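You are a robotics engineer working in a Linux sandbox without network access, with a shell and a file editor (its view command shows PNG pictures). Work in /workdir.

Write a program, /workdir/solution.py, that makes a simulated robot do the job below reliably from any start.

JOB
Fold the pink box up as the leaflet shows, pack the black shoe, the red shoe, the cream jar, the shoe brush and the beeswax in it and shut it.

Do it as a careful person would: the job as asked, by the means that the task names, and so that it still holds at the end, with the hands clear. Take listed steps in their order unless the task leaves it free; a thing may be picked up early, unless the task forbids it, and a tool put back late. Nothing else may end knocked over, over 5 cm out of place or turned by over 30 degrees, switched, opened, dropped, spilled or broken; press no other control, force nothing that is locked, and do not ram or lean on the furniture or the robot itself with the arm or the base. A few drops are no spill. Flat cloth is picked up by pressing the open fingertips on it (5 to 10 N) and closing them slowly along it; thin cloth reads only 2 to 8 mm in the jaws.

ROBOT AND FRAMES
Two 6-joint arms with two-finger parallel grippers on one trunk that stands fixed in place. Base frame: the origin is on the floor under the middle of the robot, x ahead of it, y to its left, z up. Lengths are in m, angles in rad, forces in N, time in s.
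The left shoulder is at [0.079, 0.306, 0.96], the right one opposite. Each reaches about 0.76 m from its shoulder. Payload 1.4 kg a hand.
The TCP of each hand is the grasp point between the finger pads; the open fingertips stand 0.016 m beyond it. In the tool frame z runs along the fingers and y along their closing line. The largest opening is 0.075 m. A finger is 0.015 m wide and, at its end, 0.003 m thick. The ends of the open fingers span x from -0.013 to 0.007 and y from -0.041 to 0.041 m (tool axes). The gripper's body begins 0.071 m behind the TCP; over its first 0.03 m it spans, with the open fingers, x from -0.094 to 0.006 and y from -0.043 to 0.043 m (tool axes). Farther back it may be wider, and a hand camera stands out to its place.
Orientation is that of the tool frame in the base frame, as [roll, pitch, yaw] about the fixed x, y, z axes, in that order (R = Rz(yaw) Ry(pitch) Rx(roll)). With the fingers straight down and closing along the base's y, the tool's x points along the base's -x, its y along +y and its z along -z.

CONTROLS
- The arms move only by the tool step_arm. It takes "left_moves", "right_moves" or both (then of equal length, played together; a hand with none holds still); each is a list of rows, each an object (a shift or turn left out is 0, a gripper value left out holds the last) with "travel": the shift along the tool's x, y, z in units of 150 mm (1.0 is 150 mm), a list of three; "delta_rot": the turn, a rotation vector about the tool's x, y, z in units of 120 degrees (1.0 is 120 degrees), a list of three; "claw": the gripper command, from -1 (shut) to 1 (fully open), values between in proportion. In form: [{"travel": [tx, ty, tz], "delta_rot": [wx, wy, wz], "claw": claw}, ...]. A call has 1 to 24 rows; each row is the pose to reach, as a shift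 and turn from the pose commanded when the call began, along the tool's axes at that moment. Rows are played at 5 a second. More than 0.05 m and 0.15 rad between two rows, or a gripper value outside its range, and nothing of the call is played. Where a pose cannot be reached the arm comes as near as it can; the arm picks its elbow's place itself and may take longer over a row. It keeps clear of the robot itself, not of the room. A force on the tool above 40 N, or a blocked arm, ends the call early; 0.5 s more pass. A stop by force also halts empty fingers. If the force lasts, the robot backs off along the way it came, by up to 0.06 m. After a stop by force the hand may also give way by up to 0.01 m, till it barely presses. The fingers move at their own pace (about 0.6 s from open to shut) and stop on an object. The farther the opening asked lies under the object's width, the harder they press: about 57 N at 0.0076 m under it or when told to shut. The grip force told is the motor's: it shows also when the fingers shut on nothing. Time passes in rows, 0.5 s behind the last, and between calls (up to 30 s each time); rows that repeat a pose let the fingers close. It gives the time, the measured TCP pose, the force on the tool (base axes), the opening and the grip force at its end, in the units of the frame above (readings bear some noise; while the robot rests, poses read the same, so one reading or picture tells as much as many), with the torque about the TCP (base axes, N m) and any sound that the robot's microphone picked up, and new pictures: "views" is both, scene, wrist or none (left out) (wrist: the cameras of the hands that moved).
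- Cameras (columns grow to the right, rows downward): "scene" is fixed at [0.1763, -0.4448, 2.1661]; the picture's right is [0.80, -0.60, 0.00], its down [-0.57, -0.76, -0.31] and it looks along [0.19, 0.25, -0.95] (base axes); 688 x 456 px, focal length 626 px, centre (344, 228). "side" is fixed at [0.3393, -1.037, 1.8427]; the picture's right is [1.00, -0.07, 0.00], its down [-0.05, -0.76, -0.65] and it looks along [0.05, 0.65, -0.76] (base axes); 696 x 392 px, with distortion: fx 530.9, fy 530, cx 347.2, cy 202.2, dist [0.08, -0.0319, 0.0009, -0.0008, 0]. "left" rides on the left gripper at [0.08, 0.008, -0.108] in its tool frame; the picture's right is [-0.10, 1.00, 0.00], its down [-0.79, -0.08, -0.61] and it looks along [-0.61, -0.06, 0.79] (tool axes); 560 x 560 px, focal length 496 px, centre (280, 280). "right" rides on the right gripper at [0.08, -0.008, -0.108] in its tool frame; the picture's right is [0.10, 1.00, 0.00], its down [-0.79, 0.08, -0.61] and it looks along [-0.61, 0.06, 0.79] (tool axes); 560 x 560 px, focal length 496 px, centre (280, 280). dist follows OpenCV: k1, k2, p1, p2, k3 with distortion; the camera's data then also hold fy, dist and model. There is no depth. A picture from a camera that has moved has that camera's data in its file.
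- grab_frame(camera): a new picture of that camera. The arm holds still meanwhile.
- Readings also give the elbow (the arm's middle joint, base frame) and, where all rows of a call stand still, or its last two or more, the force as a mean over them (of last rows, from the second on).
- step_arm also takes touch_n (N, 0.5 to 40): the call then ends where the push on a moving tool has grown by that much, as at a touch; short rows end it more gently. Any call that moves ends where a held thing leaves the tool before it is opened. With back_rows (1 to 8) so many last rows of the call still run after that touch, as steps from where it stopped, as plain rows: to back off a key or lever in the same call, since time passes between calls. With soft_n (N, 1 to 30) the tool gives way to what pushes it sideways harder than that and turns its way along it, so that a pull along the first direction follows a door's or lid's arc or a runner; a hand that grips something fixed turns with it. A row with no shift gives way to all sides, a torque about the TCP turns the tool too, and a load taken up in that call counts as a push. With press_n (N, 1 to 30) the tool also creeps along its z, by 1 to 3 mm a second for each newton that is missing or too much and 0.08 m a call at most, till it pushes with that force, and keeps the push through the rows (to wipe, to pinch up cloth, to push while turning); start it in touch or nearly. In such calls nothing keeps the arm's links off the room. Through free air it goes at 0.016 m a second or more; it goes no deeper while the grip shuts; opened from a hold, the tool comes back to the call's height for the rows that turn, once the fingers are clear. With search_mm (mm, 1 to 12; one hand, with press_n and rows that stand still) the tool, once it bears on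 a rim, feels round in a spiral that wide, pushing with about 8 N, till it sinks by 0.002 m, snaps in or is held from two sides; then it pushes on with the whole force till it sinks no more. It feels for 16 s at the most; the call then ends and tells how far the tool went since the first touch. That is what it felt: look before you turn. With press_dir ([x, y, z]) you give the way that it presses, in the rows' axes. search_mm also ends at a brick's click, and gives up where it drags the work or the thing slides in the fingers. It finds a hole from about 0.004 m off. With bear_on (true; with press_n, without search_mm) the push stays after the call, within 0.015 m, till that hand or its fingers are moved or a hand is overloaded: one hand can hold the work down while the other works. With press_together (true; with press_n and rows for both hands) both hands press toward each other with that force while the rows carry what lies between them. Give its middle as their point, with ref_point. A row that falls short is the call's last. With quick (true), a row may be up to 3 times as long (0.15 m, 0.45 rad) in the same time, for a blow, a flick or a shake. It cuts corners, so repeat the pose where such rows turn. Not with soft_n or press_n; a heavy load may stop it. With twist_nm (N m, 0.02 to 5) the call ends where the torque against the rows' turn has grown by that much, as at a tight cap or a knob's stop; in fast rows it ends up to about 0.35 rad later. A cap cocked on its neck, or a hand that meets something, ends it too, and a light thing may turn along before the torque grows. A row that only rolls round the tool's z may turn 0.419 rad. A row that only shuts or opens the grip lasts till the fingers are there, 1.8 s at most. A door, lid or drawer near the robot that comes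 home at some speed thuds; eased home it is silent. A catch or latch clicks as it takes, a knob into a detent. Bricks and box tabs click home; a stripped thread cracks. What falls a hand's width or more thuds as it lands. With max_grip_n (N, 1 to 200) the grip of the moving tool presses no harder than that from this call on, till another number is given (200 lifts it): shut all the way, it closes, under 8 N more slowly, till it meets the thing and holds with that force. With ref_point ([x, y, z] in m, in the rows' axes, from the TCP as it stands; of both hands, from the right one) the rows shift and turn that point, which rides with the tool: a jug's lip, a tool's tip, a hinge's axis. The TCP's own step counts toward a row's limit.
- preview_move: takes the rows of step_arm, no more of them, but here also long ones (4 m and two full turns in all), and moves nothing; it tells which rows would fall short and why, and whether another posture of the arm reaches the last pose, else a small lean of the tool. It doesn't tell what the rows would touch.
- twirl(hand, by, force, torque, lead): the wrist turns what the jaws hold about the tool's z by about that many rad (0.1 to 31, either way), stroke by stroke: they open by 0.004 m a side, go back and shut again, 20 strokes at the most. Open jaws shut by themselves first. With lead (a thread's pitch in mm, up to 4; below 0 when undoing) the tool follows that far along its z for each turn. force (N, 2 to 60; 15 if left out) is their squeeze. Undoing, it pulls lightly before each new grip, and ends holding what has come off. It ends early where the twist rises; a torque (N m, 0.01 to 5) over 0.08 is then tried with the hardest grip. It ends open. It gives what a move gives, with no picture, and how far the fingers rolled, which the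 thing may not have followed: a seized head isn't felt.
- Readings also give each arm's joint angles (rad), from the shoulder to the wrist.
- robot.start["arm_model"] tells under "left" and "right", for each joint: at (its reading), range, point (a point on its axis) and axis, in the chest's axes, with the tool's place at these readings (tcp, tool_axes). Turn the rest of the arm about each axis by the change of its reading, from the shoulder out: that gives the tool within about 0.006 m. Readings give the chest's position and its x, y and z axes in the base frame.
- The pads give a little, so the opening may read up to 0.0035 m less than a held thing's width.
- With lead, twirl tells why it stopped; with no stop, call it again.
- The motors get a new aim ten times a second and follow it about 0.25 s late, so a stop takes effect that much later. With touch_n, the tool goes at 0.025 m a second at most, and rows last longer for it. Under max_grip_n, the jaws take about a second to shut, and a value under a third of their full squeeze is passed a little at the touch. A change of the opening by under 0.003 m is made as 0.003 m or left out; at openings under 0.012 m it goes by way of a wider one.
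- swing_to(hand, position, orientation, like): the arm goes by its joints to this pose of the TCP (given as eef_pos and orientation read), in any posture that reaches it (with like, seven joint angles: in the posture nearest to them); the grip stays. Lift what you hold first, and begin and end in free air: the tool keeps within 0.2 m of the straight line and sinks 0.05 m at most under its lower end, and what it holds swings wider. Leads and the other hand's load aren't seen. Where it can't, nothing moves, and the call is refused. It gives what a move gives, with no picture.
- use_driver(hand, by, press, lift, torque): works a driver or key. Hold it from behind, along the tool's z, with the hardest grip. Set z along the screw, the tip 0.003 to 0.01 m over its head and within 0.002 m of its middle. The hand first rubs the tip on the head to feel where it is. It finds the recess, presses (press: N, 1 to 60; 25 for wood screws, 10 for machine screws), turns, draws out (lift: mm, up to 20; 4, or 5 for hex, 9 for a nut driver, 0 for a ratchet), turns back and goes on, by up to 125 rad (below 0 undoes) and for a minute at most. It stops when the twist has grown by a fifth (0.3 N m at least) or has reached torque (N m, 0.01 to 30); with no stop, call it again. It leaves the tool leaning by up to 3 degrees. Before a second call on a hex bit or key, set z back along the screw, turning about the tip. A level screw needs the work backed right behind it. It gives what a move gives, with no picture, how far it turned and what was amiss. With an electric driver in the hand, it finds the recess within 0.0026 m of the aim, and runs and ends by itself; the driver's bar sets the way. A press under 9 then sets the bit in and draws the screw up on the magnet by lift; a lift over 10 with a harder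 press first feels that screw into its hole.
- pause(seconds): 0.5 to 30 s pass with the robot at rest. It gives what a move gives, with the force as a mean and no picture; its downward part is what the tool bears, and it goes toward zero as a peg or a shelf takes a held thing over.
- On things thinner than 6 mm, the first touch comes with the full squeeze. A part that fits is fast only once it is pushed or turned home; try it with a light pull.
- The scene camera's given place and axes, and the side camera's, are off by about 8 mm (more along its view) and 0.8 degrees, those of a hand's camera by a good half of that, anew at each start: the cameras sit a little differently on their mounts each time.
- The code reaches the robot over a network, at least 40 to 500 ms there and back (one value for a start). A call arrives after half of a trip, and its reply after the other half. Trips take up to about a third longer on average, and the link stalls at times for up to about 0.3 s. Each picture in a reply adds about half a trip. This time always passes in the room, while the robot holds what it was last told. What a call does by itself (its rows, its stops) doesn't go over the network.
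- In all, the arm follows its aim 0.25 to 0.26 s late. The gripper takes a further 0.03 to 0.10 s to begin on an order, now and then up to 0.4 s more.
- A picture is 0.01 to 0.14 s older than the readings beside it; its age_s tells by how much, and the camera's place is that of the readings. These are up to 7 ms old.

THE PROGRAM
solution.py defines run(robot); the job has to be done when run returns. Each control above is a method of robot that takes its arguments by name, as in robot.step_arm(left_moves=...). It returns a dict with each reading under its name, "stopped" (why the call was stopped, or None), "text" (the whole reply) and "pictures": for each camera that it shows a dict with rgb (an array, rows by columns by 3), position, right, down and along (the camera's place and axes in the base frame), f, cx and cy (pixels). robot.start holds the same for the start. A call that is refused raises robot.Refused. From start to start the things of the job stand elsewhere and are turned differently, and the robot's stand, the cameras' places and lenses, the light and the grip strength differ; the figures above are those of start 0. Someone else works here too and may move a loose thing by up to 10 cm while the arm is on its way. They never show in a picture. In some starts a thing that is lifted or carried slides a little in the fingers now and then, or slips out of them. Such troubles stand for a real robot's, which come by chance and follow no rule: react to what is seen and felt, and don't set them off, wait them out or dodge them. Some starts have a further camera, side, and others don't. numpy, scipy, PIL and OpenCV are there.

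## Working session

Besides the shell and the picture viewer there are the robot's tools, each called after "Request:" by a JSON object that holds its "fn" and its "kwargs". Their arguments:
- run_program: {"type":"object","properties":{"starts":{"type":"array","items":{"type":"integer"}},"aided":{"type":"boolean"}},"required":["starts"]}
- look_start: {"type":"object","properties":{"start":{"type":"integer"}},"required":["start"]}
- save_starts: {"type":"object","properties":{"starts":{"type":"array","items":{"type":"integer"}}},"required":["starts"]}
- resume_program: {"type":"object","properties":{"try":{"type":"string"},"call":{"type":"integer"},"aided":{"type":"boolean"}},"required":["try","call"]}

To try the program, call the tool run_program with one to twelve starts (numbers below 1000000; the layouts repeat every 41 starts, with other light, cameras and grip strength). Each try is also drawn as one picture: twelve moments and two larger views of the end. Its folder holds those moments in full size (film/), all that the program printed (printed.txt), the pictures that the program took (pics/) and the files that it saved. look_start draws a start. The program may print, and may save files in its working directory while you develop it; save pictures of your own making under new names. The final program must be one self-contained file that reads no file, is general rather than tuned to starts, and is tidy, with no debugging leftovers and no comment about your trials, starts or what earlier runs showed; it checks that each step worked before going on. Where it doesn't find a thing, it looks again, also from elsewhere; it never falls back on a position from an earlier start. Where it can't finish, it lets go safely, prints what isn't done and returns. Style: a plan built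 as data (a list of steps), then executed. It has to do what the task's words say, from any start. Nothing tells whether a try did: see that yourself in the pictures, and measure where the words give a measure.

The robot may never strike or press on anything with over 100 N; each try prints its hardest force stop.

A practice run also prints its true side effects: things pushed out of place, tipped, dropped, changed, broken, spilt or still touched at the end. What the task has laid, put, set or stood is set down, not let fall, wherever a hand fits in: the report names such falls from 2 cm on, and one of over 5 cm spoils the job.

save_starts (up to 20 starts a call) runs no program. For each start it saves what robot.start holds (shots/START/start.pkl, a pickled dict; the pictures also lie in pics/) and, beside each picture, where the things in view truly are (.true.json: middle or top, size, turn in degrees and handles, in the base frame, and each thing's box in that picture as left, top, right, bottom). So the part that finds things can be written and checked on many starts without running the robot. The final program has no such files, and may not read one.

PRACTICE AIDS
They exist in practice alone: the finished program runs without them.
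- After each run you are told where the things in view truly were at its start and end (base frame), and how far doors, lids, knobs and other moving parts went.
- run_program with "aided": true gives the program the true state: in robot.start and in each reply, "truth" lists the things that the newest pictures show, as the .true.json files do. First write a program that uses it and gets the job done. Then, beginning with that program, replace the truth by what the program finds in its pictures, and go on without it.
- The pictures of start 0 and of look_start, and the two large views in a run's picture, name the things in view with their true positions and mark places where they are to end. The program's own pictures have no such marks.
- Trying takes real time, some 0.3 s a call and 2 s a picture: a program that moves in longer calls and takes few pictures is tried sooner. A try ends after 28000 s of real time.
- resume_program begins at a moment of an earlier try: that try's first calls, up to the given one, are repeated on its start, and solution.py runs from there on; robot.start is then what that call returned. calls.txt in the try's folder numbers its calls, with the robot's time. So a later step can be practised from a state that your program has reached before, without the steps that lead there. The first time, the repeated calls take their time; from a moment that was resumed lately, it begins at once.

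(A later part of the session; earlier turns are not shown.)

```bash
cd /workdir && grep -h "hooked miss" runs/10[67]_start*/log.txt | sed -E 's/ (FL|FR|BL|BR|SL|SR|WL|WR)-?[0-9]+//g' | cut -c1-150; for s in 125 129 130 131 133 136 144 127; do echo $s; grep -h " 36 miss\| 26 miss\|lid felt" runs/107_start$s/log.txt | head -3 | sed -E 's/ (FL|FR|BL|BR|SL|SR|WL|WR|FW|WT|IW)-?[0-9]+//g; s/np.float64//g' | cut -c1-130; done
```

```text
  634 hooked miss [ 2.   1.1 -1.5] P [ 0.1  0.5 -4.5] g49.7/0 FW90 WT78 IW102 BW91 LID12 FLAP68
  797 hooked miss [-2.9  1.8 -6.1] P [ 0.  -0.7 -2.4] g49.8/0 FW90 WT75 IW106 BW91 LID13 FLAP68
  826 hooked miss [ 1.4  0.1 -1.6] P [-0.4 -0.6 -4.5] g49.8/0 FW90 WT74 IW106 BW91 LID12 FLAP68
  615 hooked miss [-1.5 -2.4 -4.7] P [ 0.3 -0.1 -2.9] g49.7/0 FW90 WT75 IW105 BW91 LID13 FLAP67
  905 hooked miss [ 1.6  0.3 -1.2] P [ 0.3  0.6 -4.6] g49.6/0 FW90 WT76 IW104 BW91 LID12 FLAP67
  653 hooked miss [ 1.2  1.3 -1.7] P [ 0.3  0.7 -4.3] g50.0/0 FW90 WT77 IW103 BW91 LID12 FLAP66
  913 hooked miss [ 1.9  1.1 -1.4] P [ 0.3  0.4 -4.8] g49.5/0 FW90 WT74 IW106 BW91 LID12 FLAP67
  778 hooked miss [-1.5  1.7 -3.5] P [ 0.2 -0.8 -3.5] g50.0/0 FW90 WT74 IW107 BW91 LID12 FLAP67
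  789 hooked miss [ 0.9  0.9 -1. ] P [ 0.1  0.5 -4.8] g49.6/0 FW90 WT75 IW105 BW91 LID12 FLAP68
  759 hooked miss [ 4.   5.8 -2.9] P [-0.1 -0.1 -3.8] g49.5/0 FW90 WT75 IW105 BW91 LID15 FLAP67
  872 hooked miss [-1.5  2.3 -9.4] P [-0.2  0.1 -0.5] g49.6/0 FW90 WT75 IW106 BW54 LID58 FLAP48
  914 hooked miss [-2.2  1.9 -8.2] P [ 0.1 -0.1 -0.6] g49.9/0 FW90 WT75 IW105 BW54 LID57 FLAP48
  945 hooked miss [-1.6  3.5 -7.6] P [-0.1 -0.3 -0.9] g49.9/0 FW90 WT75 IW106 BW54 LID57 FLAP48
  993 hooked miss [-1.4  0.2 -7. ] P [ 0.2  0.1 -0.7] g49.9/0 FW90 WT74 IW106 BW54 LID57 FLAP48
  1022 hooked miss [-2.4  1.  -7.1] P [-0.1 -0.1 -0.5] g49.9/0 FW90 WT74 IW106 BW54 LID56 FLAP48
  1064 hooked miss [-1.1 -0.1 -8.2] P [-0.  -0.1 -0.4] g49.9/0 FW90 WT74 IW106 BW54 LID57 FLAP48
  1093 hooked miss [-1.7  0.8 -7.5] P [ 0.2 -0.1 -0.9] g49.9/0 FW90 WT73 IW107 BW54 LID57 FLAP48
  1132 hooked miss [-0.9 -1.3 -7.5] P [ 0.  -0.2 -0.8] g49.6/0 FW90 WT73 IW107 BW54 LID57 FLAP49
  771 hooked miss [ 1.1 -1.1 -1. ] P [ 0.  -0.4 -4.8] g49.6/0 FW90 WT76 IW105 BW91 LID12 FLAP66
  725 hooked miss [ 1.8  0.7 -1.4] P [-0.   0.4 -4.5] g50.0/0 FW90 WT73 IW107 BW91 LID12 FLAP67
  856 hooked miss [ 1.1 -1.3 -1.6] P [ 0.6 -0.6 -4.4] g50.0/0 FW90 WT73 IW108 BW91 LID12 FLAP67
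  1223 hooked miss [-0.6  0.9 -1.2] P [ 0.4  0.6 -4.7] g50.0/0 FW90 WT74 IW107 BW91 LID12 FLAP68
  824 hooked miss [-0.3  1.  -1.8] P [ 0.6  0.9 -4.2] g49.7/0 FW90 WT78 IW103 BW91 LID12 FLAP68
  942 hooked miss [-0.3  0.  -1.5] P [-0.2  0.9 -4.5] g49.9/0 FW90 WT74 IW107 BW91 LID11 FLAP68
125
  793 36 miss [-3.8 -5.1 -1.1] P [-0.3  0.3 -1.8] g49.6/0 BW91 LID54 FLAP68
  794 26 miss [-5.6 -6.4 -7.1] P [ 0.2  1.2 -3.6] g49.6/0 BW91 LID67 FLAP68
  lid felt ((23.165078637463882), (42.82176176213037)) BW90 LID68 FLAP67 408 -110 z741 yaw149 t0
129
  775 36 miss [-3.8  3.8 -0.8] P [-0.  -0.5 -2.1] g49.6/0 BW91 LID55 FLAP66
  776 26 miss [-7.4  5.2 -6.9] P [ 0.5 -1.3 -3.8] g49.6/0 BW91 LID68 FLAP66
  lid felt ((23.680181530371993), (42.959895094393204)) BW91 LID68 FLAP70 422 164 z741 yaw38 t0
130
  729 36 miss [-3.4 -4.  -1.1] P [-0.2  0.2 -1.9] g50.0/0 BW91 LID54 FLAP67
  730 26 miss [-5.4 -6.1 -6.3] P [ 0.5  1.9 -4.1] g50.0/0 BW91 LID67 FLAP67
  lid felt ((24.684056725280172), (43.19777611932993)) BW90 LID67 FLAP68 395 -92 z741 yaw150 t0
131
  860 36 miss [-4.5  5.1 -2.1] P [ 0.4 -0.7 -1.6] g50.0/0 BW91 LID55 FLAP67
  861 26 miss [-4.9  6.4 -6.1] P [ 0.8 -1.5 -4.2] g50.0/0 BW91 LID67 FLAP67
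  lid felt ((24.26090763827846), (43.7103262550609)) BW90 LID67 FLAP69 417 76 z741 yaw30 t0
133
  1227 36 miss [-4.2 -4.  -0.9] P [ 0.1  0.2 -2. ] g50.0/0 BW91 LID54 FLAP68
  1228 26 miss [-6.5 -6.8 -8.7] P [ 0.2  1.3 -2.8] g50.0/0 BW91 LID71 FLAP68
  lid felt ((20.610820076372963), (42.707977676655894)) BW90 LID71 FLAP68 424 -83 z741 yaw150 t0
136
  828 36 miss [-3.4 -5.4 -0.4] P [ 0.3  0.8 -2.1] g49.7/0 BW91 LID55 FLAP68
  829 26 miss [-6.6 -6.6 -6.3] P [ 1.7  2.4 -4.9] g49.7/0 BW91 LID67 FLAP68
  lid felt ((24.739243012148872), (42.781468993431666)) BW90 LID67 FLAP69 417 -74 z741 yaw150 t0
144
  946 36 miss [-1.8 -5.  -1.4] P [-0.1  0.4 -1.8] g49.9/0 BW91 LID55 FLAP68
  947 26 miss [-1.5 -6.9 -5.5] P [-0.3  1.2 -3.5] g49.9/0 BW91 LID66 FLAP68
  lid felt ((23.855449328954816), (45.26114910063576)) BW90 LID66 FLAP70 343 -25 z741 yaw-179 t0
127
  763 36 miss [-6.8 -7.5 -3.6] P [ 0.5  1.6 -0.9] g49.6/0 BW91 LID56 FLAP67
  764 26 miss [-3.8 -3.  -8.2] P [-1.6 -1.4  0. ] g49.6/0 BW91 LID75 FLAP67
  lid felt ((18.48240923405946), (47.143959769549454)) BW90 LID75 FLAP68 398 -80 z741 yaw150 t0
```

```bash
cd /workdir && cat > wt.py <<'E'
import sys,glob,pickle,re
for d in sys.argv[1:]:
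    d='runs/%s_start%s'%tuple(d.split(':'))
    T={int(l.split()[0]):float(l.split()[1]) for l in open(d+'/calls.txt') if l[0].isdigit()}
    holds=[int(l.split()[0]) for l in open(d+'/log.txt') if ' hold miss' in l and re.search(r' g[89]\.',l)]
    out=[];last=None
    for f in sorted(glob.glob(d+'/view_*.pkl')):
        v=pickle.load(open(f,'rb'))
        if 'pink box wall top' not in v['seen']: continue
        wt=v['truth']['pink box wall top']['now']; 
        if wt<60: continue
        n=sum(h<=v['call'] for h in holds)
        if last is None or abs(wt-last[0])>0.25 or n!=last[1]:
            out.append('%d:%.0fs p%d %.1f'%(v['call'],T.get(v['call'],0),n,wt)); last=(wt,n)
    print(d,' | '.join(out))
E
python3 wt.py 107:144 107:131 107:129 107:127
```

```text
runs/107_start144 593:1296s p0 79.1 | 599:1306s p1 79.7 | 618:1352s p1 79.3 | 631:1379s p2 78.4 | 635:1386s p3 77.8 | 663:1454s p4 76.9 | 668:1462s p5 76.4 | 725:1586s p6 75.1 | 729:1593s p7 74.8 | 846:1822s p8 74.3 | 928:1976s p9 73.8 | 934:1986s p10 73.7
runs/107_start131 467:864s p0 79.2 | 475:874s p1 79.2 | 497:920s p1 79.6 | 513:945s p2 77.9 | 517:951s p3 77.6 | 532:990s p3 77.1 | 576:1057s p4 76.3 | 584:1067s p5 76.5 | 599:1104s p5 75.8 | 647:1179s p6 75.2 | 651:1184s p7 74.6 | 672:1226s p7 74.3 | 771:1379s p8 73.8 | 848:1495s p9 73.2 | 852:1501s p10 72.8
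runs/107_start129 404:677s p0 81.2 | 412:685s p1 81.2 | 431:726s p1 80.9 | 447:747s p2 79.8 | 451:752s p3 79.4 | 468:789s p3 79.0 | 484:810s p4 78.3 | 492:818s p5 78.0 | 507:853s p5 77.7 | 520:873s p6 77.3 | 524:878s p7 77.2 | 539:910s p7 76.9 | 718:1161s p8 76.0 | 760:1224s p9 75.4 | 765:1230s p10 75.6
runs/107_start127 466:896s p0 79.4 | 472:905s p1 79.4 | 504:974s p2 78.4 | 508:980s p3 78.4 | 526:1024s p3 78.1 | 538:1047s p4 77.6 | 542:1052s p5 77.3 | 574:1124s p6 76.6 | 578:1131s p7 76.2 | 610:1198s p7 75.9 | 749:1415s p8 75.6 | 754:1422s p9 75.1 | 865:1601s p10 74.7 | 907:1667s p11 75.1 | 911:1673s p12 75.0 | 940:1718s p13 74.7 | 983:1785s p14 74.6 | 987:1791s p15 74.1 | 1019:1840s p16 73.9 | 1056:1900s p17 73.6 | 1061:1907s p18 73.8 | 1090:1953s p19 73.3 | 1125:2011s p20 73.2 | 1129:2017s p21 73.4
```

```bash
cd /workdir && python3 - <<'E'
import pickle,cv2,numpy as np
ims=[]
for c in (928,936,951):
    v=pickle.load(open('runs/107_start144/view_%04d.pkl'%c,'rb'))
    im=cv2.imdecode(v['png'],1)[::-1,::-1,::-1]
    ims.append(cv2.resize(im,(450,450)))
cv2.imwrite('v/a.png',np.hstack(ims))
E
sed -n '932,946p' runs/107_start144/calls.txt | cut -c1-100; grep -n "!!" runs/107_start144/log.txt | tail -5 | cut -c1-200
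```

```text
932 1983.4 s step_arm
933 1985.0 s pause
934 1985.5 s grab_frame
935 1987.4 s pause
936 1987.9 s grab_frame
937 1990.1 s step_arm
938 1991.3 s step_arm
939 1992.5 s step_arm
940 1994.2 s step_arm
941 2000.2 s step_arm
942 2002.7 s step_arm
943 2005.8 s step_arm
944 2008.0 s swing_to
945 2009.7 s step_arm
946 2014.5 s step_arm
288:  !! 549 stopped in row 10 (right hand): the held thing left the tool; the commanded pose is now the measured one
289:  !! 552 stopped in row 2 (right hand): the held thing left the tool; the commanded pose is now the measured one
297:  !! 580 heard: click, click
```

View /workdir/v/a.png

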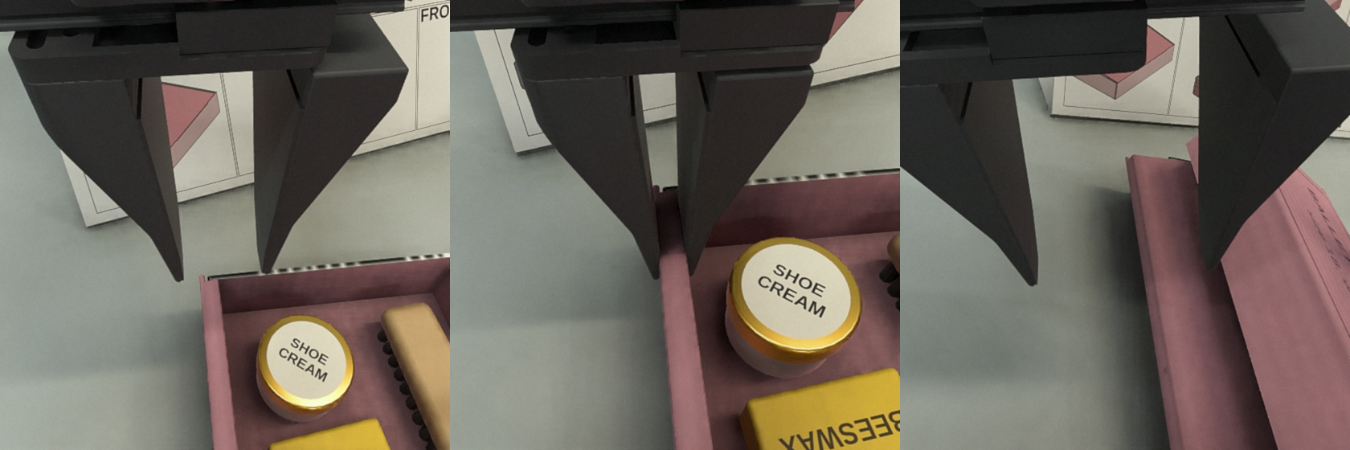

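```bash
cd /workdir && cat ck.py | head -40; ls runs/107_start127/ck_07*; python3 - <<'E'
from ck import *
import ck
cell=load(107,127,742)
S=ck.S if hasattr(ck,'S') else None
print(S)
E
```

```text
from vdev import *
class R:
    class Refused(Exception): pass
    start=pickle.load(open('/workdir/shots/0/start.pkl','rb'))
def load(run,start,call):
    d=pickle.load(open(f'runs/{run:03d}_start{start}/ck_{call:04d}.pkl','rb')); cell=Cell(R); cell.world.__dict__.update(d['world']); cell.__dict__.update(d['extra'])
    for h,a in d['arms'].items():
        g=Pose(None); g.__dict__.update(a['goal']); cell.arms[h].__dict__.update(a,goal=g)
    return cell
def open_steps(cell):
    for title,adv,steps in PLAN[1:]:
        o=[s for s in steps if not s.done(cell)]
        if o: return o
runs/107_start127/ck_0703.pkl
runs/107_start127/ck_0729.pklTraceback (most recent call last):
  File "<stdin>", line 3, in <module>
  File "/workdir/ck.py", line 6, in load
    d=pickle.load(open(f'runs/{run:03d}_start{start}/ck_{call:04d}.pkl','rb')); cell=Cell(R); cell.world.__dict__.update(d['world']); cell.__dict__.update(d['extra'])
                  ~~~~^^^^^^^^^^^^^^^^^^^^^^^^^^^^^^^^^^^^^^^^^^^^^^^^^^^^^^^
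FileNotFoundError: [Errno 2] No such file or directory: 'runs/107_start127/ck_0742.pkl'
```

```bash
cd /workdir && python3 - <<'E'
from ck import *
for start,call,box in ((127,729,(403,-73.8,150)),(130,None,(399,-88,150)),(133,None,(427,-80,150))):
    import glob
    call=call or int(sorted(glob.glob(f'runs/107_start{start}/ck_*.pkl'))[-1][-8:-4])
    cell=load(107,start,call)
    arm=cell.arms['right']
    sw=Sweep(cell.world.angles(),1).given(arm,box_at(*box))
    print(start,'offsets',np.degrees(cell.world.offsets('right')))
    for p in (sw.hooked(80),sw.hooked(36),sw.on_lid(31,-12),sw.on_lid(28,15),sw.on_lid(26,45)):
        e,c,m=arm.plan(p)
        print(np.degrees(e),np.degrees(c-e),'%.0f'%m,(forward('right',c)-forward('right',e))[:3,3])
print(np.degrees(LOW),np.degrees(HIGH))
E
awk '/STAGE 8/{f=1} f' runs/107_start127/log.txt | grep '!!\|REFUSED' | head
```

```text
127 offsets [ 0.3  0.7 -0.1 -2.7  0.8  0.8]
[ 29.9  25.8   6.6  59.9  -0.5 -30.5] [ 0.1  1.3  0.7 -1.1  0.3  0. ] 51 [ -2.2   0.7 -10.3]
[ 36.6  55.9 -32.   79.6  -5.2 -23.5] [-0.1  0.9  0.5 -0.1 -0.   0. ] 15 [-2.8 -2.7 -7. ]
[ 36.2  54.3 -27.5  76.5  -5.2 -23.8] [ 0.   1.2  0.4 -2.7  0.9 -0. ] 25 [  2.9   5.6 -13.5]
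[ 31.4  30.2  11.9  36.6   6.6 -28.1] [ 0.   1.2  0.7  0.1  0.1 -0. ] 90 [ -6.8  -3.7 -10.1]
[ 23.4  17.4  44.5  -9.   24.2 -28. ] [ 0.   1.2  0.9  2.9 -1.1 -0. ] 69 [-16.9 -10.3 -16.9]
130 offsets [ 0.2  0.9 -0.3 -3.1  0.  -2.1]
[ 27.7  24.    9.   60.    0.3 -30. ] [ 0.1  1.3  0.7 -1.1  0.4  0. ] 51 [-2.1  0.9 -9.9]
[ 35.   52.9 -26.5  77.7  -4.7 -22.3] [-0.1  0.8  0.5 -0.1 -0.   0. ] 18 [-2.8 -2.6 -6.6]
[ 34.6  51.6 -22.5  74.8  -4.7 -22.7] [ 0.   1.1  0.4 -2.7  1.  -0. ] 28 [  3.    5.7 -13.1]
[ 29.4  28.5  14.4  36.9   7.9 -27.4] [ 0.   1.1  0.7  0.   0.1 -0. ] 89 [-6.7 -3.2 -9.5]
[ 20.6  16.   45.8  -7.   26.7 -27.7] [ 0.   1.1  0.8  2.7 -1.2 -0. ] 67 [-16.6  -9.4 -15.8]
133 offsets [ 0.1  0.5  0.1 -0.4 -0.2  1.3]
[ 27.7  29.2   1.   59.9   0.3 -33.6] [ 0.1  1.4  0.7 -1.1  0.4  0. ] 50 [ -2.3   1.  -11.3]
[ 34.6  60.6 -41.   81.7  -4.8 -26.2] [-0.1  0.9  0.5 -0.1  0.   0. ] 11 [-2.8 -2.6 -7.6]
[ 34.3  58.6 -35.7  78.1  -4.8 -26.6] [ 0.   1.2  0.5 -2.7  1.  -0. ] 18 [  2.9   5.8 -14. ]
[ 29.2  33.3   6.5  37.2   7.9 -31.2] [ 0.   1.2  0.7  0.1  0.1 -0. ] 89 [ -6.9  -3.2 -11.2]
[ 21.   20.2  39.4  -7.7  26.6 -31. ] [ 0.   1.2  0.9  2.8 -1.1 -0. ] 78 [-16.5  -9.4 -18. ]
[-147.8  -88.   -88.   -88.   -88.  -118. ] [147.8 118.   85.   88.   88.  118. ]
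  !! 1137 left hand out of reach, approached as far as the arm can: row 2 (row 2: the arm would meet the other arm; short by 0.01 m and 0.0 rad)
  !! 1138 left hand out of reach, approached as far as the arm can: row 1 (row 1: the arm would meet the other arm; short by 0.013 m and 0.0 rad)
```

```bash
cd /workdir && cat src/a_geom.py | sed -n 95,257p
```

```text
def nudge(six):
    """The pose of a shift (mm) and a rotation vector (degrees)."""
    return pose_of(cv2.Rodrigues(np.radians(six[3:6]))[0], six[:3])


def inverse(pose):
    result = pose.copy()
    result[..., :3, :3] = pose[..., :3, :3].swapaxes(-1, -2)
    result[..., :3, 3:] = -result[..., :3, :3] @ pose[..., :3, 3:]
    return result


def apply(pose, points):
    offset = pose[..., :3, 3]
    return np.asarray(points, float) @ pose[..., :3, :3].swapaxes(-1, -2) + (offset if np.ndim(points) == 1 else offset[..., None, :])


def turn_of(pose):
    return Rotation.from_matrix(pose[:3, :3]).as_rotvec(degrees=True)


def blend(a, b, share):
    step = inverse(a) @ b
    return a @ nudge(np.r_[step[:3, 3], turn_of(step)] * share)


def box_at(x, y, yaw):
    return shift(x, y, TABLE) @ rz(yaw)


def place_of(pose):
    return np.array([*pose[:2, 3], bearing(*pose[:2, 0])])


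def apart(this, that, period=360):
    """How far two things on the table are from each other, in mm and in degrees."""
    step = place_of(this) - place_of(that)
    return np.array([length(step[:2]), abs(wrap(step[2], period))])


def grid(*axes):
    return np.array(list(itertools.product(*axes)), float)


# ---------------------------------------------------------------- kinematics

DOWN = ry(180)                      # fingers straight down, closing along y
TIP = 16.0                          # the fingertips' place along the tool's z
OPEN = 75.0
UPPER_ARM, FOREARM, FOREARM_DROP, WRIST = 264.0, 245.0, 60.0, 74.0
LOWER_ARM, ELBOW_ZERO = np.hypot(FOREARM, FOREARM_DROP), 90 - bearing(FOREARM, FOREARM_DROP)
FOOT = {hand: shift(60, 300 * SIDE[hand], 960) for hand in HANDS}
LINK_STEPS = (shift(), shift(20), shift(z=UPPER_ARM), shift(FOREARM, 0, FOREARM_DROP), shift(WRIST), shift())
FLANGE = ry(90) @ shift(44.0, 0, 166.4)
AXES = (2, 1, 1, 1, 2, 0)
LOW = np.array([-2.58, -1.536, -1.536, -1.536, -1.536, -2.059])
HIGH = np.array([2.58, 2.059, 1.483, 1.536, 1.536, 2.059])
STIFFNESS = np.array([80e3, 80e3, 80e3, 10e3, 10e3, 10e3])      # N mm / rad
FLEX = np.array([0.5, 0.5, 1.0, 15.0, 15.0, 15.0]) * 1e-6       # rad / N mm, unseen by the motors
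LOAD_FLEX = 0.4 * FLEX
FRICTION = np.array([0.004, 0.0045, 0.004, 0.005, 0.005, 0.005])  # rad by which a joint trails
LINK_WEIGHTS = ((1, (0, 0, 132), 12.8), (2, (122, 0, 30), 9.8), (3, (0, 0, 0), 4.4),
                (4, (0, 0, 0), 3.9), (6, (-30, 0, -100), 7.4))


def links(hand, q):
    """The frames of the six joints and of the tool."""
    frames, frame = [], FOOT[hand]
    for step, axis, angle in zip(LINK_STEPS, AXES, np.moveaxis(np.degrees(q), -1, 0)):
        frame = frame @ step @ (rx, ry, rz)[axis](angle)
        frames.append(frame)
    return frames + [frame @ FLANGE]


def forward(hand, q):
    return links(hand, q)[6]


def solve(hand, pose):
    """The joint angles for a tool pose."""
    wrist = inverse(FOOT[hand]) @ pose @ inverse(FLANGE)
    x, y, z = np.moveaxis(wrist[..., :3, 3], -1, 0)
    swivel = bearing(x, y)
    axes = rz(-swivel) @ wrist
    pitch, yaw = bearing(axes[..., 0, 0], -axes[..., 2, 0]), np.degrees(np.arcsin(np.clip(axes[..., 1, 0], -1, 1)))
    rest = rz(-yaw) @ ry(-pitch) @ axes
    out, up = np.hypot(x, y) - 20 - WRIST * cos(pitch), z + WRIST * sin(pitch)
    bend = np.degrees(np.arccos(np.clip((out ** 2 + up ** 2 - UPPER_ARM ** 2 - LOWER_ARM ** 2) / (2 * UPPER_ARM * LOWER_ARM), -1, 1)))
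    shoulder, elbow = bearing(up, out) - bearing(UPPER_ARM + LOWER_ARM * cos(bend), LOWER_ARM * sin(bend)), bend - ELBOW_ZERO
    return np.radians(np.stack([swivel, shoulder, elbow, wrap(pitch - shoulder - elbow), yaw,
                                bearing(rest[..., 1, 1], rest[..., 2, 1])], -1))


def slack(q):
    """How far joint angles lie inside the arm's limits, in mm or in hundredths of a radian; below 0 is out of reach."""
    bend = np.maximum(np.degrees(q[..., 2]) + ELBOW_ZERO, 0)
    span = np.hypot(UPPER_ARM + LOWER_ARM * cos(bend), LOWER_ARM * sin(bend))
    return np.minimum(100 * np.minimum(q - LOW, HIGH - q).min(-1), UPPER_ARM + LOWER_ARM - 4 - span)


def torques(frames, point, force):
    """The joint torques with which the arm exerts a force at a point."""
    origins = np.stack([frame[..., :3, 3] for frame in frames[:6]], -2)
    axes = np.stack([frame[..., :3, axis] for frame, axis in zip(frames, AXES)], -2)
    return (np.cross(point[..., None, :] - origins, np.asarray(force)[..., None, :]) * axes).sum(-1)


def sag(frames):
    """How far the links bend beyond the motors under their own weight."""
    return FLEX * sum(torques(frames, apply(frames[link], centre), (0, 0, -weight)) * (np.arange(6) <= link)
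                      for link, centre, weight in LINK_WEIGHTS)


# The arm as balls (centre and radius), link by link. The jaws' balls are counted from the pad.
JAW_BALLS = np.array([(7, 1, 9, 0), (-15, 19, -19, 0), (-65, 32, -50, 0), (16, 9, -53, 2)])
LINK_BALLS = {6: np.array([(-93, 50, -69, 1), (-93, -50, -69, 1), (-59, 50, -92, 0), (-59, -50, -92, 0), (-12, 48, -81, 0),
                           (-12, -48, -81, 0), (-103, 0, -84, 2), (-28, 0, -133, 26), (-40, 0, -165, 28), (-54, 0, -153, 30),
                           (10, 0, -118, 0), (47, 0, -128, 2), (87, 0, -125, 9)]),
              4: np.array([(-4, 0, -16, 33)]),
              3: np.array([(10, 0, 0, 52), (78, 0, 60, 37), (57, 0, 59, 36), (-5, 29, 7, 26), (-5, -29, 7, 26), (72, 0, 38, 34)]),
              2: np.array([(212, 0, 52, 43), (175, 0, 53, 36), (143, 0, 75, 41), (100, 0, 59, 33), (25, 0, 68, 80), (-4, 0, 2, 62)])}
RADII = np.concatenate([JAW_BALLS, JAW_BALLS, *LINK_BALLS.values()])[:, 3].astype(np.float32)
BEHIND_HAND = slice(2 * len(JAW_BALLS) + len(LINK_BALLS[6]), None)
BEAM = np.array([(-100, -430, 806), (162, 430, 870)])           # it carries the arms
COLUMN = 78.0                                                   # the radius of what the beam stands on
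ROUND_BEAM = BEAM + [(0, 0, -24), (4, 0, 0)]                    # what the arms keep out of


def balls(frames, gap):
    jaw = JAW_BALLS[:, :3] + np.multiply.outer(gap, [(0, 0.5, 0)])
    return np.concatenate([apply(frames[6], jaw), apply(frames[6], jaw * (1, -1, 1))]
                          + [apply(frames[link], group[:, :3]) for link, group in LINK_BALLS.items()], -2).astype(np.float32)


def distance_to(block, points):
    return length(np.maximum(np.maximum(block[0] - points, points - block[1]), 0))


# The hand more finely: a finger's far edge and thickness along the tool's z, and the blocks behind the fingers.
FINGER_Z, FINGER_EDGE, FINGER_BACK = (-40, -31, -12, TIP), (-94, -45, -27, -6.3), (24, 15.4, 7.5, 2.7)
BLOCKS = np.array([((-94, -45, -90), (7, 45, -62)), ((-76, -32, -200), (-12, 32, -85)), ((0, -20, -138), (98, 20, -104))])


def hand_clearance(tool, gap, points):
    """How far the hand is from the nearest of the points."""
    if not len(points):
        return np.full(np.shape(gap), np.inf)
    x, y, z = np.moveaxis(apply(inverse(tool), points).astype(np.float32), -1, 0)
    aside = abs(y) - np.asarray(gap)[..., None] / 2
    parts = [(0.75 * (np.interp(z, FINGER_Z, FINGER_EDGE) - x), x - 6.6, -aside, aside - np.interp(z, FINGER_Z, FINGER_BACK), z - TIP, -70 - z)]
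    parts += [(low[0] - x, x - high[0], abs(y) - high[1], low[2] - z, z - high[2]) for low, high in BLOCKS.astype(np.float32)]
    return np.min([functools.reduce(np.maximum, sides).min(-1) for sides in parts], 0)


def hand_bottom(tool, gap):
    """The height of the hand's lowest point, its fingers aside."""
    up = tool[..., 2, :3]
    knuckles = np.minimum(-94 * up[..., 0], 6.6 * up[..., 0]) - abs(up[..., 1]) * (gap / 2 + 24) - 40 * up[..., 2]
    blocks = (BLOCKS * up[..., None, None, :]).min(-2).sum(-1).min(-1)
    return tool[..., 2, 3] + np.minimum(knuckles, blocks)
```

```bash
cd /workdir && python3 - <<'E'
import pickle,cv2,numpy as np,glob
ims=[]
for s,c in ((127,754),(127,768),(130,734)):
    v=pickle.load(open('runs/107_start%d/view_%04d.pkl'%(s,c),'rb'))
    im=cv2.imdecode(v['png'],1)[::-1,::-1,::-1]
    ims.append(cv2.resize(im,(450,450)))
cv2.imwrite('v/a.png',np.hstack(ims))
E
ls runs/107_start127/film; sed -n '759,772p' runs/107_start127/calls.txt | cut -c1-100; awk '/STAGE 8/{f=1} f' runs/107_start127/log.txt | sed -n '92,135p' | grep -v "   B tip" | sed -E 's/ (FL|FR|BL|BR|FW|WT|IW|SL|SR)-?[0-9]+//g; s/ g[0-9.]+\/[0-9]+//; s/np.float64//g' | cut -c1-150
```

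```text
00_0s.png
01_115s.png
02_255s.png
03_541s.png
04_727s.png
05_1038s.png
06_1209s.png
07_1478s.png
08_1635s.png
09_1869s.png
10_1982s.png
11_2046s.png
759 1435.1 s step_arm
760 1437.4 s swing_to
761 1439.0 s step_arm
762 1443.6 s step_arm
763 1447.4 s step_arm
764 1449.5 s swing_to
765 1450.7 s step_arm
766 1452.1 s pause
767 1452.4 s grab_frame
768 1455.1 s step_arm
769 1456.6 s step_arm
770 1457.6 s step_arm
771 1458.6 s step_arm
772 1459.7 s step_arm
  811 ('A', 23, '-4.0 1.5') miss [-1.   2.  -3.9] P [-1.5 -2.6  2.7] BW88 LID78 WR87 FLAP54
  812 ('A', 23, '-4.0 1.5') miss [-1.   2.  -3.9] P [-1.5 -2.6  2.7] BW88 LID78 WR87 FLAP54
  813 ('A', 23, '-4.0 1.5') miss [-1.   2.  -3.9] P [-1.5 -2.6  2.7] BW88 LID78 WR87 FLAP54
  818 ('A', 23, '-3.6 1.9') miss [-1.2  2.  -3.3] P [-1.  -1.9  1.7] BW88 LID77 FLAP54
  819 ('A', 23, '-3.5 1.9') miss [-1.2  2.  -3.2] P [-1.  -1.8  1.6] BW88 LID77 FLAP54
  820 ('A', 23, '-3.5 1.9') miss [-1.2  2.  -3.2] P [-1.  -1.8  1.6] BW88 LID77 FLAP54
  821 ('A', 23, '-3.5 1.9') miss [-1.2  2.  -3.2] P [-1.  -1.8  1.6] BW88 LID77 FLAP54
  822 ('A', 23, '-3.5 1.9') miss [-1.2  2.  -3.2] P [-1.  -1.8  1.6] BW88 LID77 FLAP54
  823 ('A', 23, '-4.9 3.3') miss [-2.1  3.7 -3.8] P [-0.7 -1.   1.3] BW88 LID77 FLAP61
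  824 ('A', 23, '-4.9 3.3') miss [-2.   3.7 -3.8] P [-0.7 -1.   1.3] BW88 LID77 FLAP61
  825 ('A', 23, '-4.9 3.3') miss [-2.   3.7 -3.8] P [-0.7 -1.   1.3] BW88 LID77 FLAP61
  826 ('A', 23, '-4.9 3.3') miss [-2.   3.7 -3.8] P [-0.7 -1.   1.3] BW88 LID77 FLAP61
  827 ('A', 23, '-4.9 3.3') miss [-2.   3.7 -3.8] P [-0.7 -1.   1.3] BW88 LID77 FLAP61
  828 ('A', 23, '-5.3 3.9') miss [-2.2  3.5 -4. ] P [-0.3 -0.5  0.7] BW85 LID81 FLAP69
  829 ('A', 23, '-5.3 3.9') miss [-2.2  3.5 -4. ] P [-0.3 -0.5  0.7] BW85 LID81 FLAP69
  830 ('A', 23, '-5.3 3.9') miss [-2.2  3.5 -4. ] P [-0.3 -0.5  0.7] BW85 LID81 FLAP69
  831 ('A', 23, '-5.4 3.9') miss [-2.2  3.5 -4.1] P [-0.4 -0.6  0.8] BW85 LID81 FLAP69
  832 ('A', 23, '-5.4 3.9') miss [-2.3  3.4 -4.1] P [-0.3 -0.5  0.7] BW85 LID81 FLAP69
  833 ('A', 22, '-4.9 4.2') miss [-2.5  3.3 -3.7] P [ 0.1  0.1 -0.1] BW86 LID82 FLAP69
  834 ('A', 22, '-4.9 4.2') miss [-2.5  3.3 -3.7] P [ 0.2  0.2 -0.2] BW86 LID82 FLAP69
  835 ('A', 22, '-4.9 4.2') miss [-2.5  3.3 -3.7] P [ 0.2  0.2 -0.2] BW86 LID82 FLAP69
  836 ('A', 22, '-4.8 4.2') miss [-2.5  3.2 -3.7] P [ 0.1  0.2 -0.2] BW86 LID82 FLAP69
```

View /workdir/v/a.png

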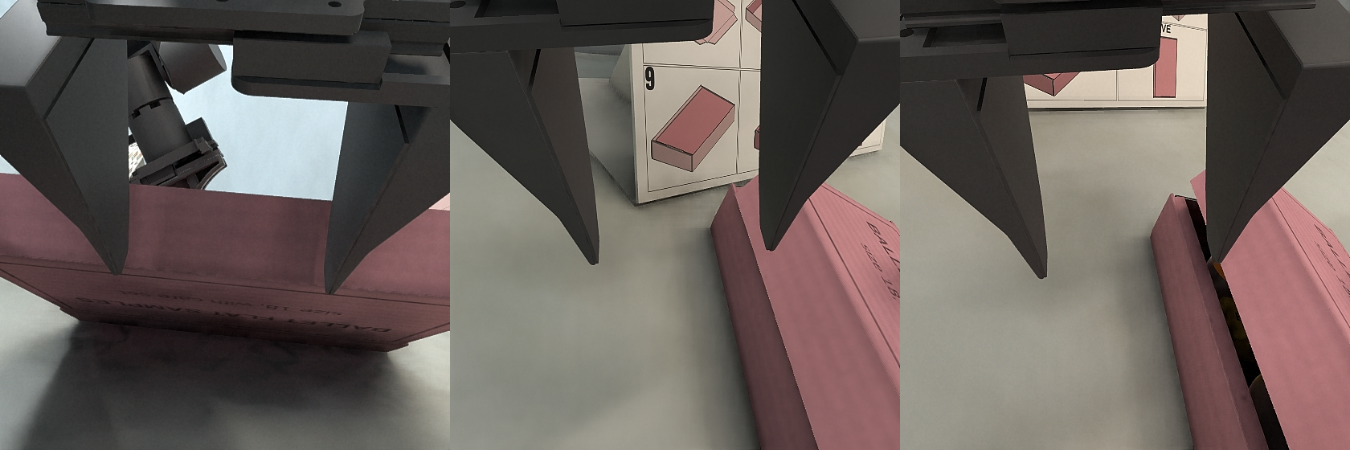

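```bash
cd /workdir && grep -v "    see\|CHECKPOINT" runs/107_start160/log.txt | grep "==\|Setback\|hold miss\|survey" | sed -E 's/\| .*missing/| missing/; s/ +/ /g; s/(bla|red|cre|sho|bee)\[[^]]*\] ?//g' | cut -c1-170 | head -70
```

```text
== STAGE 0 calibrate the arms
 survey [ 331.2 -153.5 7.6] | missing [] 
 survey [ 335.7 -155.3 7.5] | missing [] 
 survey [ 335.7 -155.2 7.6] | missing [] 
 survey [ 329.5 -158.1 7.3] | missing [] 
== STAGE 1 fold up the sides
== station [340. 105. 67.5] 2.49
== leg [ 329.5 -158.1 7.3] [325. 120. 67.5] 28 of 30 [(array([133., 175.]), 0), (array([105., -91.]), 30)]
== aside black shoe 10 right [358. 241. 28.] [ 332. -402. 90.]
Setback: there is no place to put the red shoe aside
 survey [ 329.6 -158.1 7.3] | missing [] 
== station [320. 135. 67.5] 2.56
== leg [ 329.6 -158.1 7.3] [325. 120. 62.9] 27 of 29 [(array([133., 175.]), 0), (array([ 100., -140.]), 30)]
Setback: there is no place to put the red shoe aside
 survey [ 329.6 -158. 7.3] | missing [] 
== station [320. 135. 67.5] 2.41
== leg [ 329.6 -158. 7.3] [325. 120. 62.9] 27 of 29 [(array([133., 175.]), 0), (array([ 100., -140.]), 30)]
Setback: there is no place to put the red shoe aside
 survey [ 329.8 -158. 7.3] | missing [] 
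== station [ 300. -120. 120.] 1.38
== leg [ 329.8 -158. 7.3] [ 300. -240. 71.] 19 of 36 [(array([105., 88.]), 15), (array([ 100., -140.]), 15)]
== aside cream jar 14 right [ 430. -370. -2.] [ 457. -427. 0.]
== aside beeswax 6 right [ 231. -408. 41.] [ 532. -452. 90.]
== aside black shoe 7 right [ 328. -410. -88.] [282. 273. 90.]
 survey [ 329.6 -158. 7.3] | missing [] 
== leg [ 329.6 -158. 7.3] [ 300. -240. 71.] 19 of 36 [(array([105., 88.]), 15), (array([ 100., -140.]), 15)]
 survey [ 282.7 -210. 49.7] | missing [] 
== leg [ 282.7 -210. 49.7] [ 300. -240. 82.5] 10 of 25 [(array([142., 88.]), 0), (array([-100., -140.]), 0)]
 survey [ 301.8 -235.3 79.1] | missing [] 
== leg [ 301.8 -235.3 79.1] [ 300. -120. 120.] 10 of 10 [(array([105., -91.]), 30), (array([-142., -94.]), 15)]
 survey [ 305.3 -126.8 115.7] | missing [] 
== leg [ 305.3 -126.8 115.7] [ 300. -120. 120.] 2 of 2 [(array([ 100., -140.]), 0), (array([-142., 88.]), 0)]
 survey [ 303.4 -120. 119.6] | missing [] 
== DO right side score 14 at [ 303.4 -120. 119.6] SideStroke l{sense-1, along0, pitch20} Hold r{}
 243 hold miss [-1.7 0.4 -2.6] P [ 0.3 1.4 -20.7] g74.8/0 
 survey [ 304. -121.1 119.7] SR48 | missing [] 
== DO right side score 13 at [ 304. -121.1 119.7] Clamp r{sense-1, along0, pitch0}
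 survey [ 304. -121.2 119.8] SR90 FR-12 BR-14 | missing [] 
== DO left side score 13 at [ 304. -121.2 119.8] SideStroke r{sense1, along0, pitch20} Hold l{}
 297 hold miss [-2.3 0.1 -2.1] P [ 0.2 -2. -22. ] g74.8/0 SR85 FR-18 BR-18
 survey [ 303.5 -120.7 119.8] SL34 SR89 FR-12 BR-14 | missing [] 
== DO left side score 14 at [ 303.5 -120.7 119.8] Clamp r{sense1, along0, pitch0}
Setback: the left side is not between the jaws
 survey [286.5 -90.1 122.7] SL6 SR90 FR-11 BR-14 | missing [] 
== station [286.5 -90.1 122.7] 1.01
== DO left side score 11 at [286.5 -90.1 122.7] SideStroke r{sense1, along0, pitch0} Hold l{}
 358 hold miss [-0.4 1.7 -1.9] P [ 0.2 -1.8 -21.8] g75.1/0 SL26 SR85 FR-18 BR-18
Setback: an arm cannot follow its way
 survey [276.8 -67.1 130.1] SL47 SR90 FR-10 BR-14 | missing [] 
== DO left side score 14 at [276.8 -67.1 130.1] Clamp r{sense1, along0, pitch0}
 survey [277. -66. 130.1] SL89 SR90 FL-17 FR-10 BL-16 BR-14 | missing [] 
== STAGE 2 fold the four ears in
== station [340. 0. 165.] 2.64
== leg [277. -66. 130.1] [340. 0. 165.] 8 of 8 right
 414 hold miss [-0.5 0.1 -0.3] P [-0.1 0. 0.2] g2.0/58 SL86 FL-18 BL-18
 survey [339.8 -0.7 165. ] SL90 SR90 FL-18 FR-10 BL-17 BR-14 | missing [] 
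== DO left front ear score 17 at [339.8 -0.7 165. ] Grip l{pitch-75, sense1, ahead25} Hold r{}
 426 hold miss [-1.1 -0.9 -1.1] P [ 0.4 -0.2 -6.9] g74.8/0 SL86 FL-18
 survey [342.5 -1.1 164.5] SL93 SR90 FL90 FR-10 BL-18 BR-13 | missing [] 
== DO right front ear score 20 at [342.5 -1.1 164.5] Grip l{pitch75, sense1, ahead25} Hold r{}
 449 hold miss [-0.4 0.2 -1.4] P [ 0.4 0.1 -7.1] g74.8/0 SR85 FR-18 BL-18
 survey [341.1 -0.4 164.8] SL93 SR88 FL90 FR90 BL-18 BR-12 | missing [] 
== DO left back ear score 22 at [341.1 -0.4 164.8] Grip r{pitch90, sense-1, ahead0} Hold l{}
 469 hold miss [ 0.1 -0.2 -0.5] P [-0.2 -0.1 -7.5] g74.8/0 SL88 SR88 FR90 BL-18
 survey [338.4 -1.4 163.2] SL90 SR88 FL91 FR90 BL90 BR-12 | missing [] 
== station [390. 175. 165.] 0.56
== leg [338.4 -1.4 163.2] [390. 175. 165.] 11 of 11 left
== aside black shoe 12 right [284. 273. 90.] [ 257. -402. 90.]
 survey [337.9 -1.6 163.2] SL90 SR88 FL91 FR90 BL90 BR-12 | missing [] 
== leg [337.9 -1.6 163.2] [390. 175. 165.] 11 of 11 left
```

```bash
cd /workdir && for s in 160 132; do grep -B3 "did not get hold" runs/107_start$s/log.txt | grep "hold miss" | cut -c1-150; done; grep -h "hold miss" runs/10[67]_start*/log.txt | awk '{gsub(/[\[\]]/," "); m=sqrt($4*$4+$5*$5+$6*$6); if (m>8) print m, $0}' | cut -c1-120 | sort -n | tail -30
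```

```text
  517 hold miss [ 5.2 -6.9 11.8] P [-0.8 -3.4 -5.9] g2.9/58 SR89 FL90 FR94 BR-18
  532 hold miss [ 5.3 -7.1 12.1] P [-0.8 -2.4 -5.9] g2.3/58 SR86 FL89 FR94 BR-18
  547 hold miss [ 6.1 -8.3 12.2] P [-0.5 -2.  -4.8] g2.6/58 SR88 FL89 FR98 BR-18 FW2
  580 hold miss [-1.9  2.4  1.9] P [ 0.7 -0.1 -1.8] g0.0/44 SR36 FR89 BR89 FW61 WT4
  596 hold miss [ 0.5 -0.1  0.2] P [-0.4  0.   0. ] g0.0/44 SR61 FL89 FR89 BR89 FW61 WT4
  612 hold miss [11.4 -2.2 10.6] P [-1.3  0.9 -2.4] g0.0/44 SL49 FL89 BL83 FW61 WT4
11.2699   709 hold miss  -2.8 -0.6 10.9  P   1.1 -0.2 -3.6  g2.7/56 SR73 FR87 BR89 FW52 WT58
14.625   517 hold miss   5.2 -6.9 11.8  P  -0.8 -3.4 -5.9  g2.9/58 SR89 FL90 FR94 BR-18
14.997   532 hold miss   5.3 -7.1 12.1  P  -0.8 -2.4 -5.9  g2.3/58 SR86 FL89 FR94 BR-18
15.7213   612 hold miss  11.4 -2.2 10.6  P  -1.3  0.9 -2.4  g0.0/44 SL49 FL89 BL83 FW61 WT4
15.9668   547 hold miss   6.1 -8.3 12.2  P  -0.5 -2.  -4.8  g2.6/58 SR88 FL89 FR98 BR-18 FW2
```

```bash
cd /workdir && grep -v "    see\|CHECKPOINT" runs/107_start160/log.txt | awk '/leg \[337.9/{f=1} f' | grep "==\|Setback\|hold miss\|survey" | sed -E 's/\| .*missing/| missing/; s/ +/ /g; s/(bla|red|cre|sho|bee)\[[^]]*\] ?//g' | cut -c1-150 | head -50; python3 - <<'E'
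from vdev import *
import glob
f=sorted(glob.glob('runs/107_start160/view_*.pkl'))
import pickle
ims=[]
for c in (f[0],[x for x in f if int(x[-8:-4])<517][-1]):
    v=pickle.load(open(c,'rb')); im=cv2.imdecode(v['png'],1)[...,::-1]; print(c,v['camera'])
    ims.append(cv2.resize(im,(int(im.shape[1]*456/im.shape[0]),456)))
cv2.imwrite('v/a.png',np.hstack(ims))
E
```

```text
== leg [337.9 -1.6 163.2] [390. 175. 165.] 11 of 11 left
 517 hold miss [ 5.2 -6.9 11.8] P [-0.8 -3.4 -5.9] g2.9/58 SR89 FL90 FR94 BR-18
Setback: the hand did not get hold of the box
 survey [342.1 -13.6 164.1] SL90 SR88 FL91 FR90 BL90 BR-12 | missing [] 
== station [390. 210. 165.] 0.52
== leg [342.1 -13.6 164.1] [390. 210. 165.] 13 of 13 left
 532 hold miss [ 5.3 -7.1 12.1] P [-0.8 -2.4 -5.9] g2.3/58 SR86 FL89 FR94 BR-18
Setback: the hand did not get hold of the box
 survey [347. -23.5 164. ] SL90 SR88 FL91 FR90 BL90 BR-12 | missing [] 
== station [430. 185. 150.] 0.48
== leg [347. -23.5 164. ] [430. 185. 150.] 13 of 13 left
 547 hold miss [ 6.1 -8.3 12.2] P [-0.5 -2. -4.8] g2.6/58 SR88 FL89 FR98 BR-18 FW2
Setback: the hand did not get hold of the box
 survey [352.2 -38.6 164.1] SL90 SR83 FL92 FR90 BL90 BR-14 | missing [] 
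== station [410. 240. 157.5] 0.44
== leg [352.2 -38.6 164.1] [410. 240. 157.5] 16 of 16 left
Setback: there is no place to put the red shoe aside
 survey [353.3 -41.7 164.1] SL90 SR83 FL92 FR90 BL90 BR-14 | missing [] 
== station [430. 160. 127.5] 0.41
== leg [353.3 -41.7 164.1] [430. 160. 127.5] 22 of 22 right
Setback: there is no place to put the red shoe aside
 survey [353.4 -42.6 164.1] SL90 SR83 FL92 FR90 BL90 BR-14 | missing [] 
== station [500. 215. 135.] 0.46
== leg [353.4 -42.6 164.1] [471.4 187.9 135. ] 21 of 23 right
Setback: there is no place to put the red shoe aside
 survey [353.5 -42.8 164. ] SL90 SR83 FL92 FR90 BL90 BR-15 | missing [] 
== station [430. 200. 127.5] 0.37
== leg [353.5 -42.8 164. ] [410. 173.3 127.5] 21 of 23 left
Setback: there is no place to put the red shoe aside
 survey [353.6 -42.9 164. ] SL90 SR82 FL92 FR90 BL90 BR-15 | missing [] 
== station [450. 230. 142.5] 0.38
== leg [353.6 -42.9 164. ] [450. 230. 142.5] 22 of 22 left
Setback: there is no place to put the red shoe aside
 survey [353.7 -42.9 164.1] SL90 SR82 FL92 FR90 BL90 BR-15 | missing [] 
== station [430. 160. 127.5] 0.26
== leg [353.7 -42.9 164.1] [430. 160. 127.5] 22 of 22 right
Setback: there is no place to put the red shoe aside
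 survey [353.7 -43. 164. ] SL90 SR82 FL92 FR90 BL90 BR-15 | missing [] 
runs/107_start160/view_0003.pkl scene
runs/107_start160/view_0515.pkl left
```

View /workdir/v/a.png

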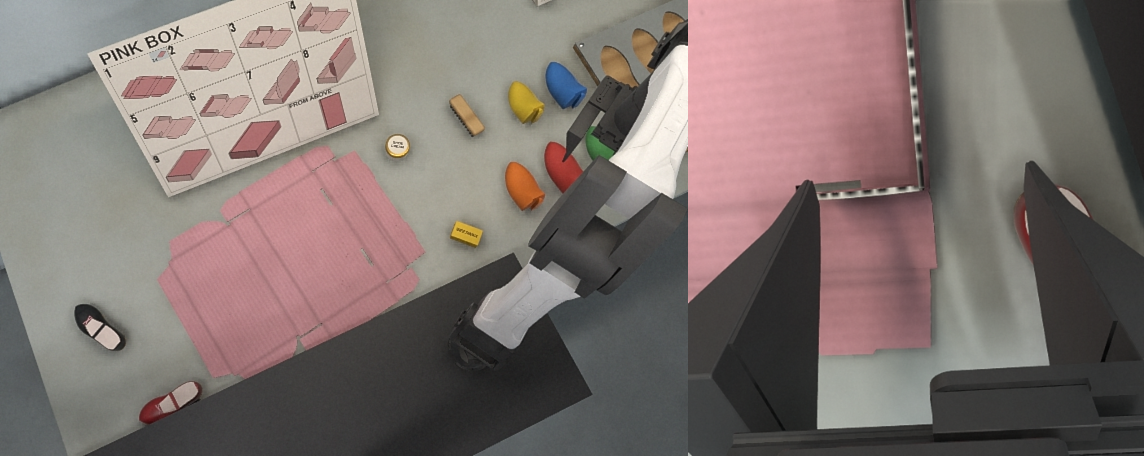

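```bash
cd /workdir && cat src/b_box.py | sed -n 1,98p; cat ed.py
```

```text
# ---------------------------------------------------------------- the blank

CARD = 3.0


def _mirrored(half):
    return half + [(-x, y) for x, y in reversed(half)]


def _panels():
    """name: (parent, a point of the crease, bearing away from the crease, outline), all in the flat blank."""
    panels = {
        "base": (None, None, None, _mirrored([(121.5, -70.7), (121.5, 67.4)])),
        "front wall": ("base", (0, -70.7), -90, _mirrored([(121.7, -111.8), (121.7, -70.7)])),
        "wall top": ("front wall", (0, -111.8), -90, _mirrored([(119, -118.4), (119, -111.8)])),
        "inner wall": ("wall top", (0, -118.4), -90, _mirrored([(116.1, -158.3), (119, -118.4)])),
        "back wall": ("base", (0, 67.4), 90, _mirrored([(121.7, 67.4), (121.7, 108.5)])),
        "lid": ("back wall", (0, 108.5), 90, _mirrored([(117.4, 108.5), (117.4, 236.6)])),
        "lid flap": ("lid", (0, 236.6), 90, _mirrored([(111.9, 236.6), (100.7, 269.1)])),
    }
    for end, sign in (("left", -1), ("right", 1)):
        outward = 90 - 90 * sign
        for name, parent, crease, away, outline in (
                ("side", "base", (121.5, -1.8), outward, [(121.5, -67.4), (162.6, -67.4), (162.6, 63.8), (121.5, 63.8)]),
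                ("front ear", end + " side", (142.8, -67.4), -90,
                 [(124.7, -121.2), (150.9, -121.2), (160.9, -101), (160.9, -67.4), (124.7, -67.4)]),
                ("back ear", end + " side", (142.8, 63.8), 90,
                 [(124.7, 63.8), (160.9, 63.8), (160.9, 92), (150.9, 112.2), (124.7, 112.2)]),
                ("wing", "lid", (117.4, 183.0), outward,
                 [(117.4, 114.3), (124.5, 116), (131, 120.7), (138.5, 129.2), (150.3, 149.4), (150.3, 216.9), (117.4, 229.7)]),
                ("tab", "inner wall", None, None, [(50.6, -161.2), (82.5, -161.2), (84.5, -158.3), (48.6, -158.3)])):
            panels[f"{end} {name}"] = (parent, crease and (sign * crease[0], crease[1]), away,
                                       [(sign * x, y) for x, y in outline[::sign]])
    return panels


PANELS = _panels()
HINGES = [name for name, panel in PANELS.items() if panel[1]]
CREASE = {name: shift(*PANELS[name][1], CARD / 2) @ rz(PANELS[name][2]) for name in HINGES}
UNCREASE = {name: inverse(frame) for name, frame in CREASE.items()}


def _rim(outline, spacing=4.0):
    """Points along a counter-clockwise outline at mid thickness, and the outline's direction there."""
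    points, directions = [], []
    for a, b in zip(outline, outline[1:] + outline[:1]):
        a, b = np.array([*a, CARD / 2]), np.array([*b, CARD / 2])
        count = int(length(b - a) // spacing)
        points += [a + (b - a) * (i + 0.5) / count for i in range(count)]
        directions += [unit(b - a)] * count
    return np.array(points), np.array(directions)


RIMS = {name: _rim(panel[3]) for name, panel in PANELS.items()}
SLABS = {name: np.array([(x, y, z) for x, y in panel[3] for z in (0, CARD)]) for name, panel in PANELS.items()}
FACES = {name: rim[0][::2] for name, rim in RIMS.items()}
FACES["lid"] = np.r_[FACES["lid"], grid(range(-102, 103, 17), range(124, 222, 16), [CARD / 2])]


def unfold(box, angles):
    """The pose that carries each panel from the flat blank to its place."""
    poses = {}
    for name, (parent, crease, _, _) in PANELS.items():
        poses[name] = poses[parent] if parent else box
        if crease:
            poses[name] = poses[name] @ CREASE[name] @ ry(-angles[name]) @ UNCREASE[name]
    return poses


def crease_frame(angles, name):
    return unfold(np.eye(4), angles)[PANELS[name][0]] @ CREASE[name]


def family(*names):
    """Panels with all that hangs on them."""
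    children = [child for child, panel in PANELS.items() if panel[0] in names]
    return [*names, *family(*children)] if names else []


def lineage(name):
    """A panel with all that it hangs on, but for the base."""
    return [name, *lineage(PANELS[name][0])] if PANELS[name][0] else []


def surface(angles, without=(), lowest=12.0):
    """Points on the panels that stand off the table, in the box's frame."""
    parts = [apply(pose, FACES[name]) for name, pose in unfold(np.eye(4), angles).items() if name not in without]
    points = np.concatenate(parts)
    return points[points[:, 2] > lowest]


def thing_points(name):
    long, wide, high = THINGS[name]
    points = grid(np.linspace(-1, 1, long // 9), np.linspace(-1, 1, wide // 9), (0.1, 0.5, 1))
    points[:, :2] /= np.maximum(np.linalg.norm(points[:, :2], ROUNDNESS.get(name, np.inf), 1), 1)[:, None]
    return points * (long / 2, wide / 2, high)


def sub(path, old, new, count=1):
    p='/workdir/src/'+path if not path.startswith('/') else path; s=open(p).read()
    assert s.count(old)>=1, (path, old[:60])
    assert count!=1 or s.count(old)==1, ('many', path, old[:60])
    open(p,'w').write(s.replace(old,new))
def between(path, a, b, new):
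    p='/workdir/src/'+path; s=open(p).read(); i=s.index(a); j=s.index(b,i+1) if b else len(s)
    open(p,'w').write(s[:i]+new+s[j:])
```

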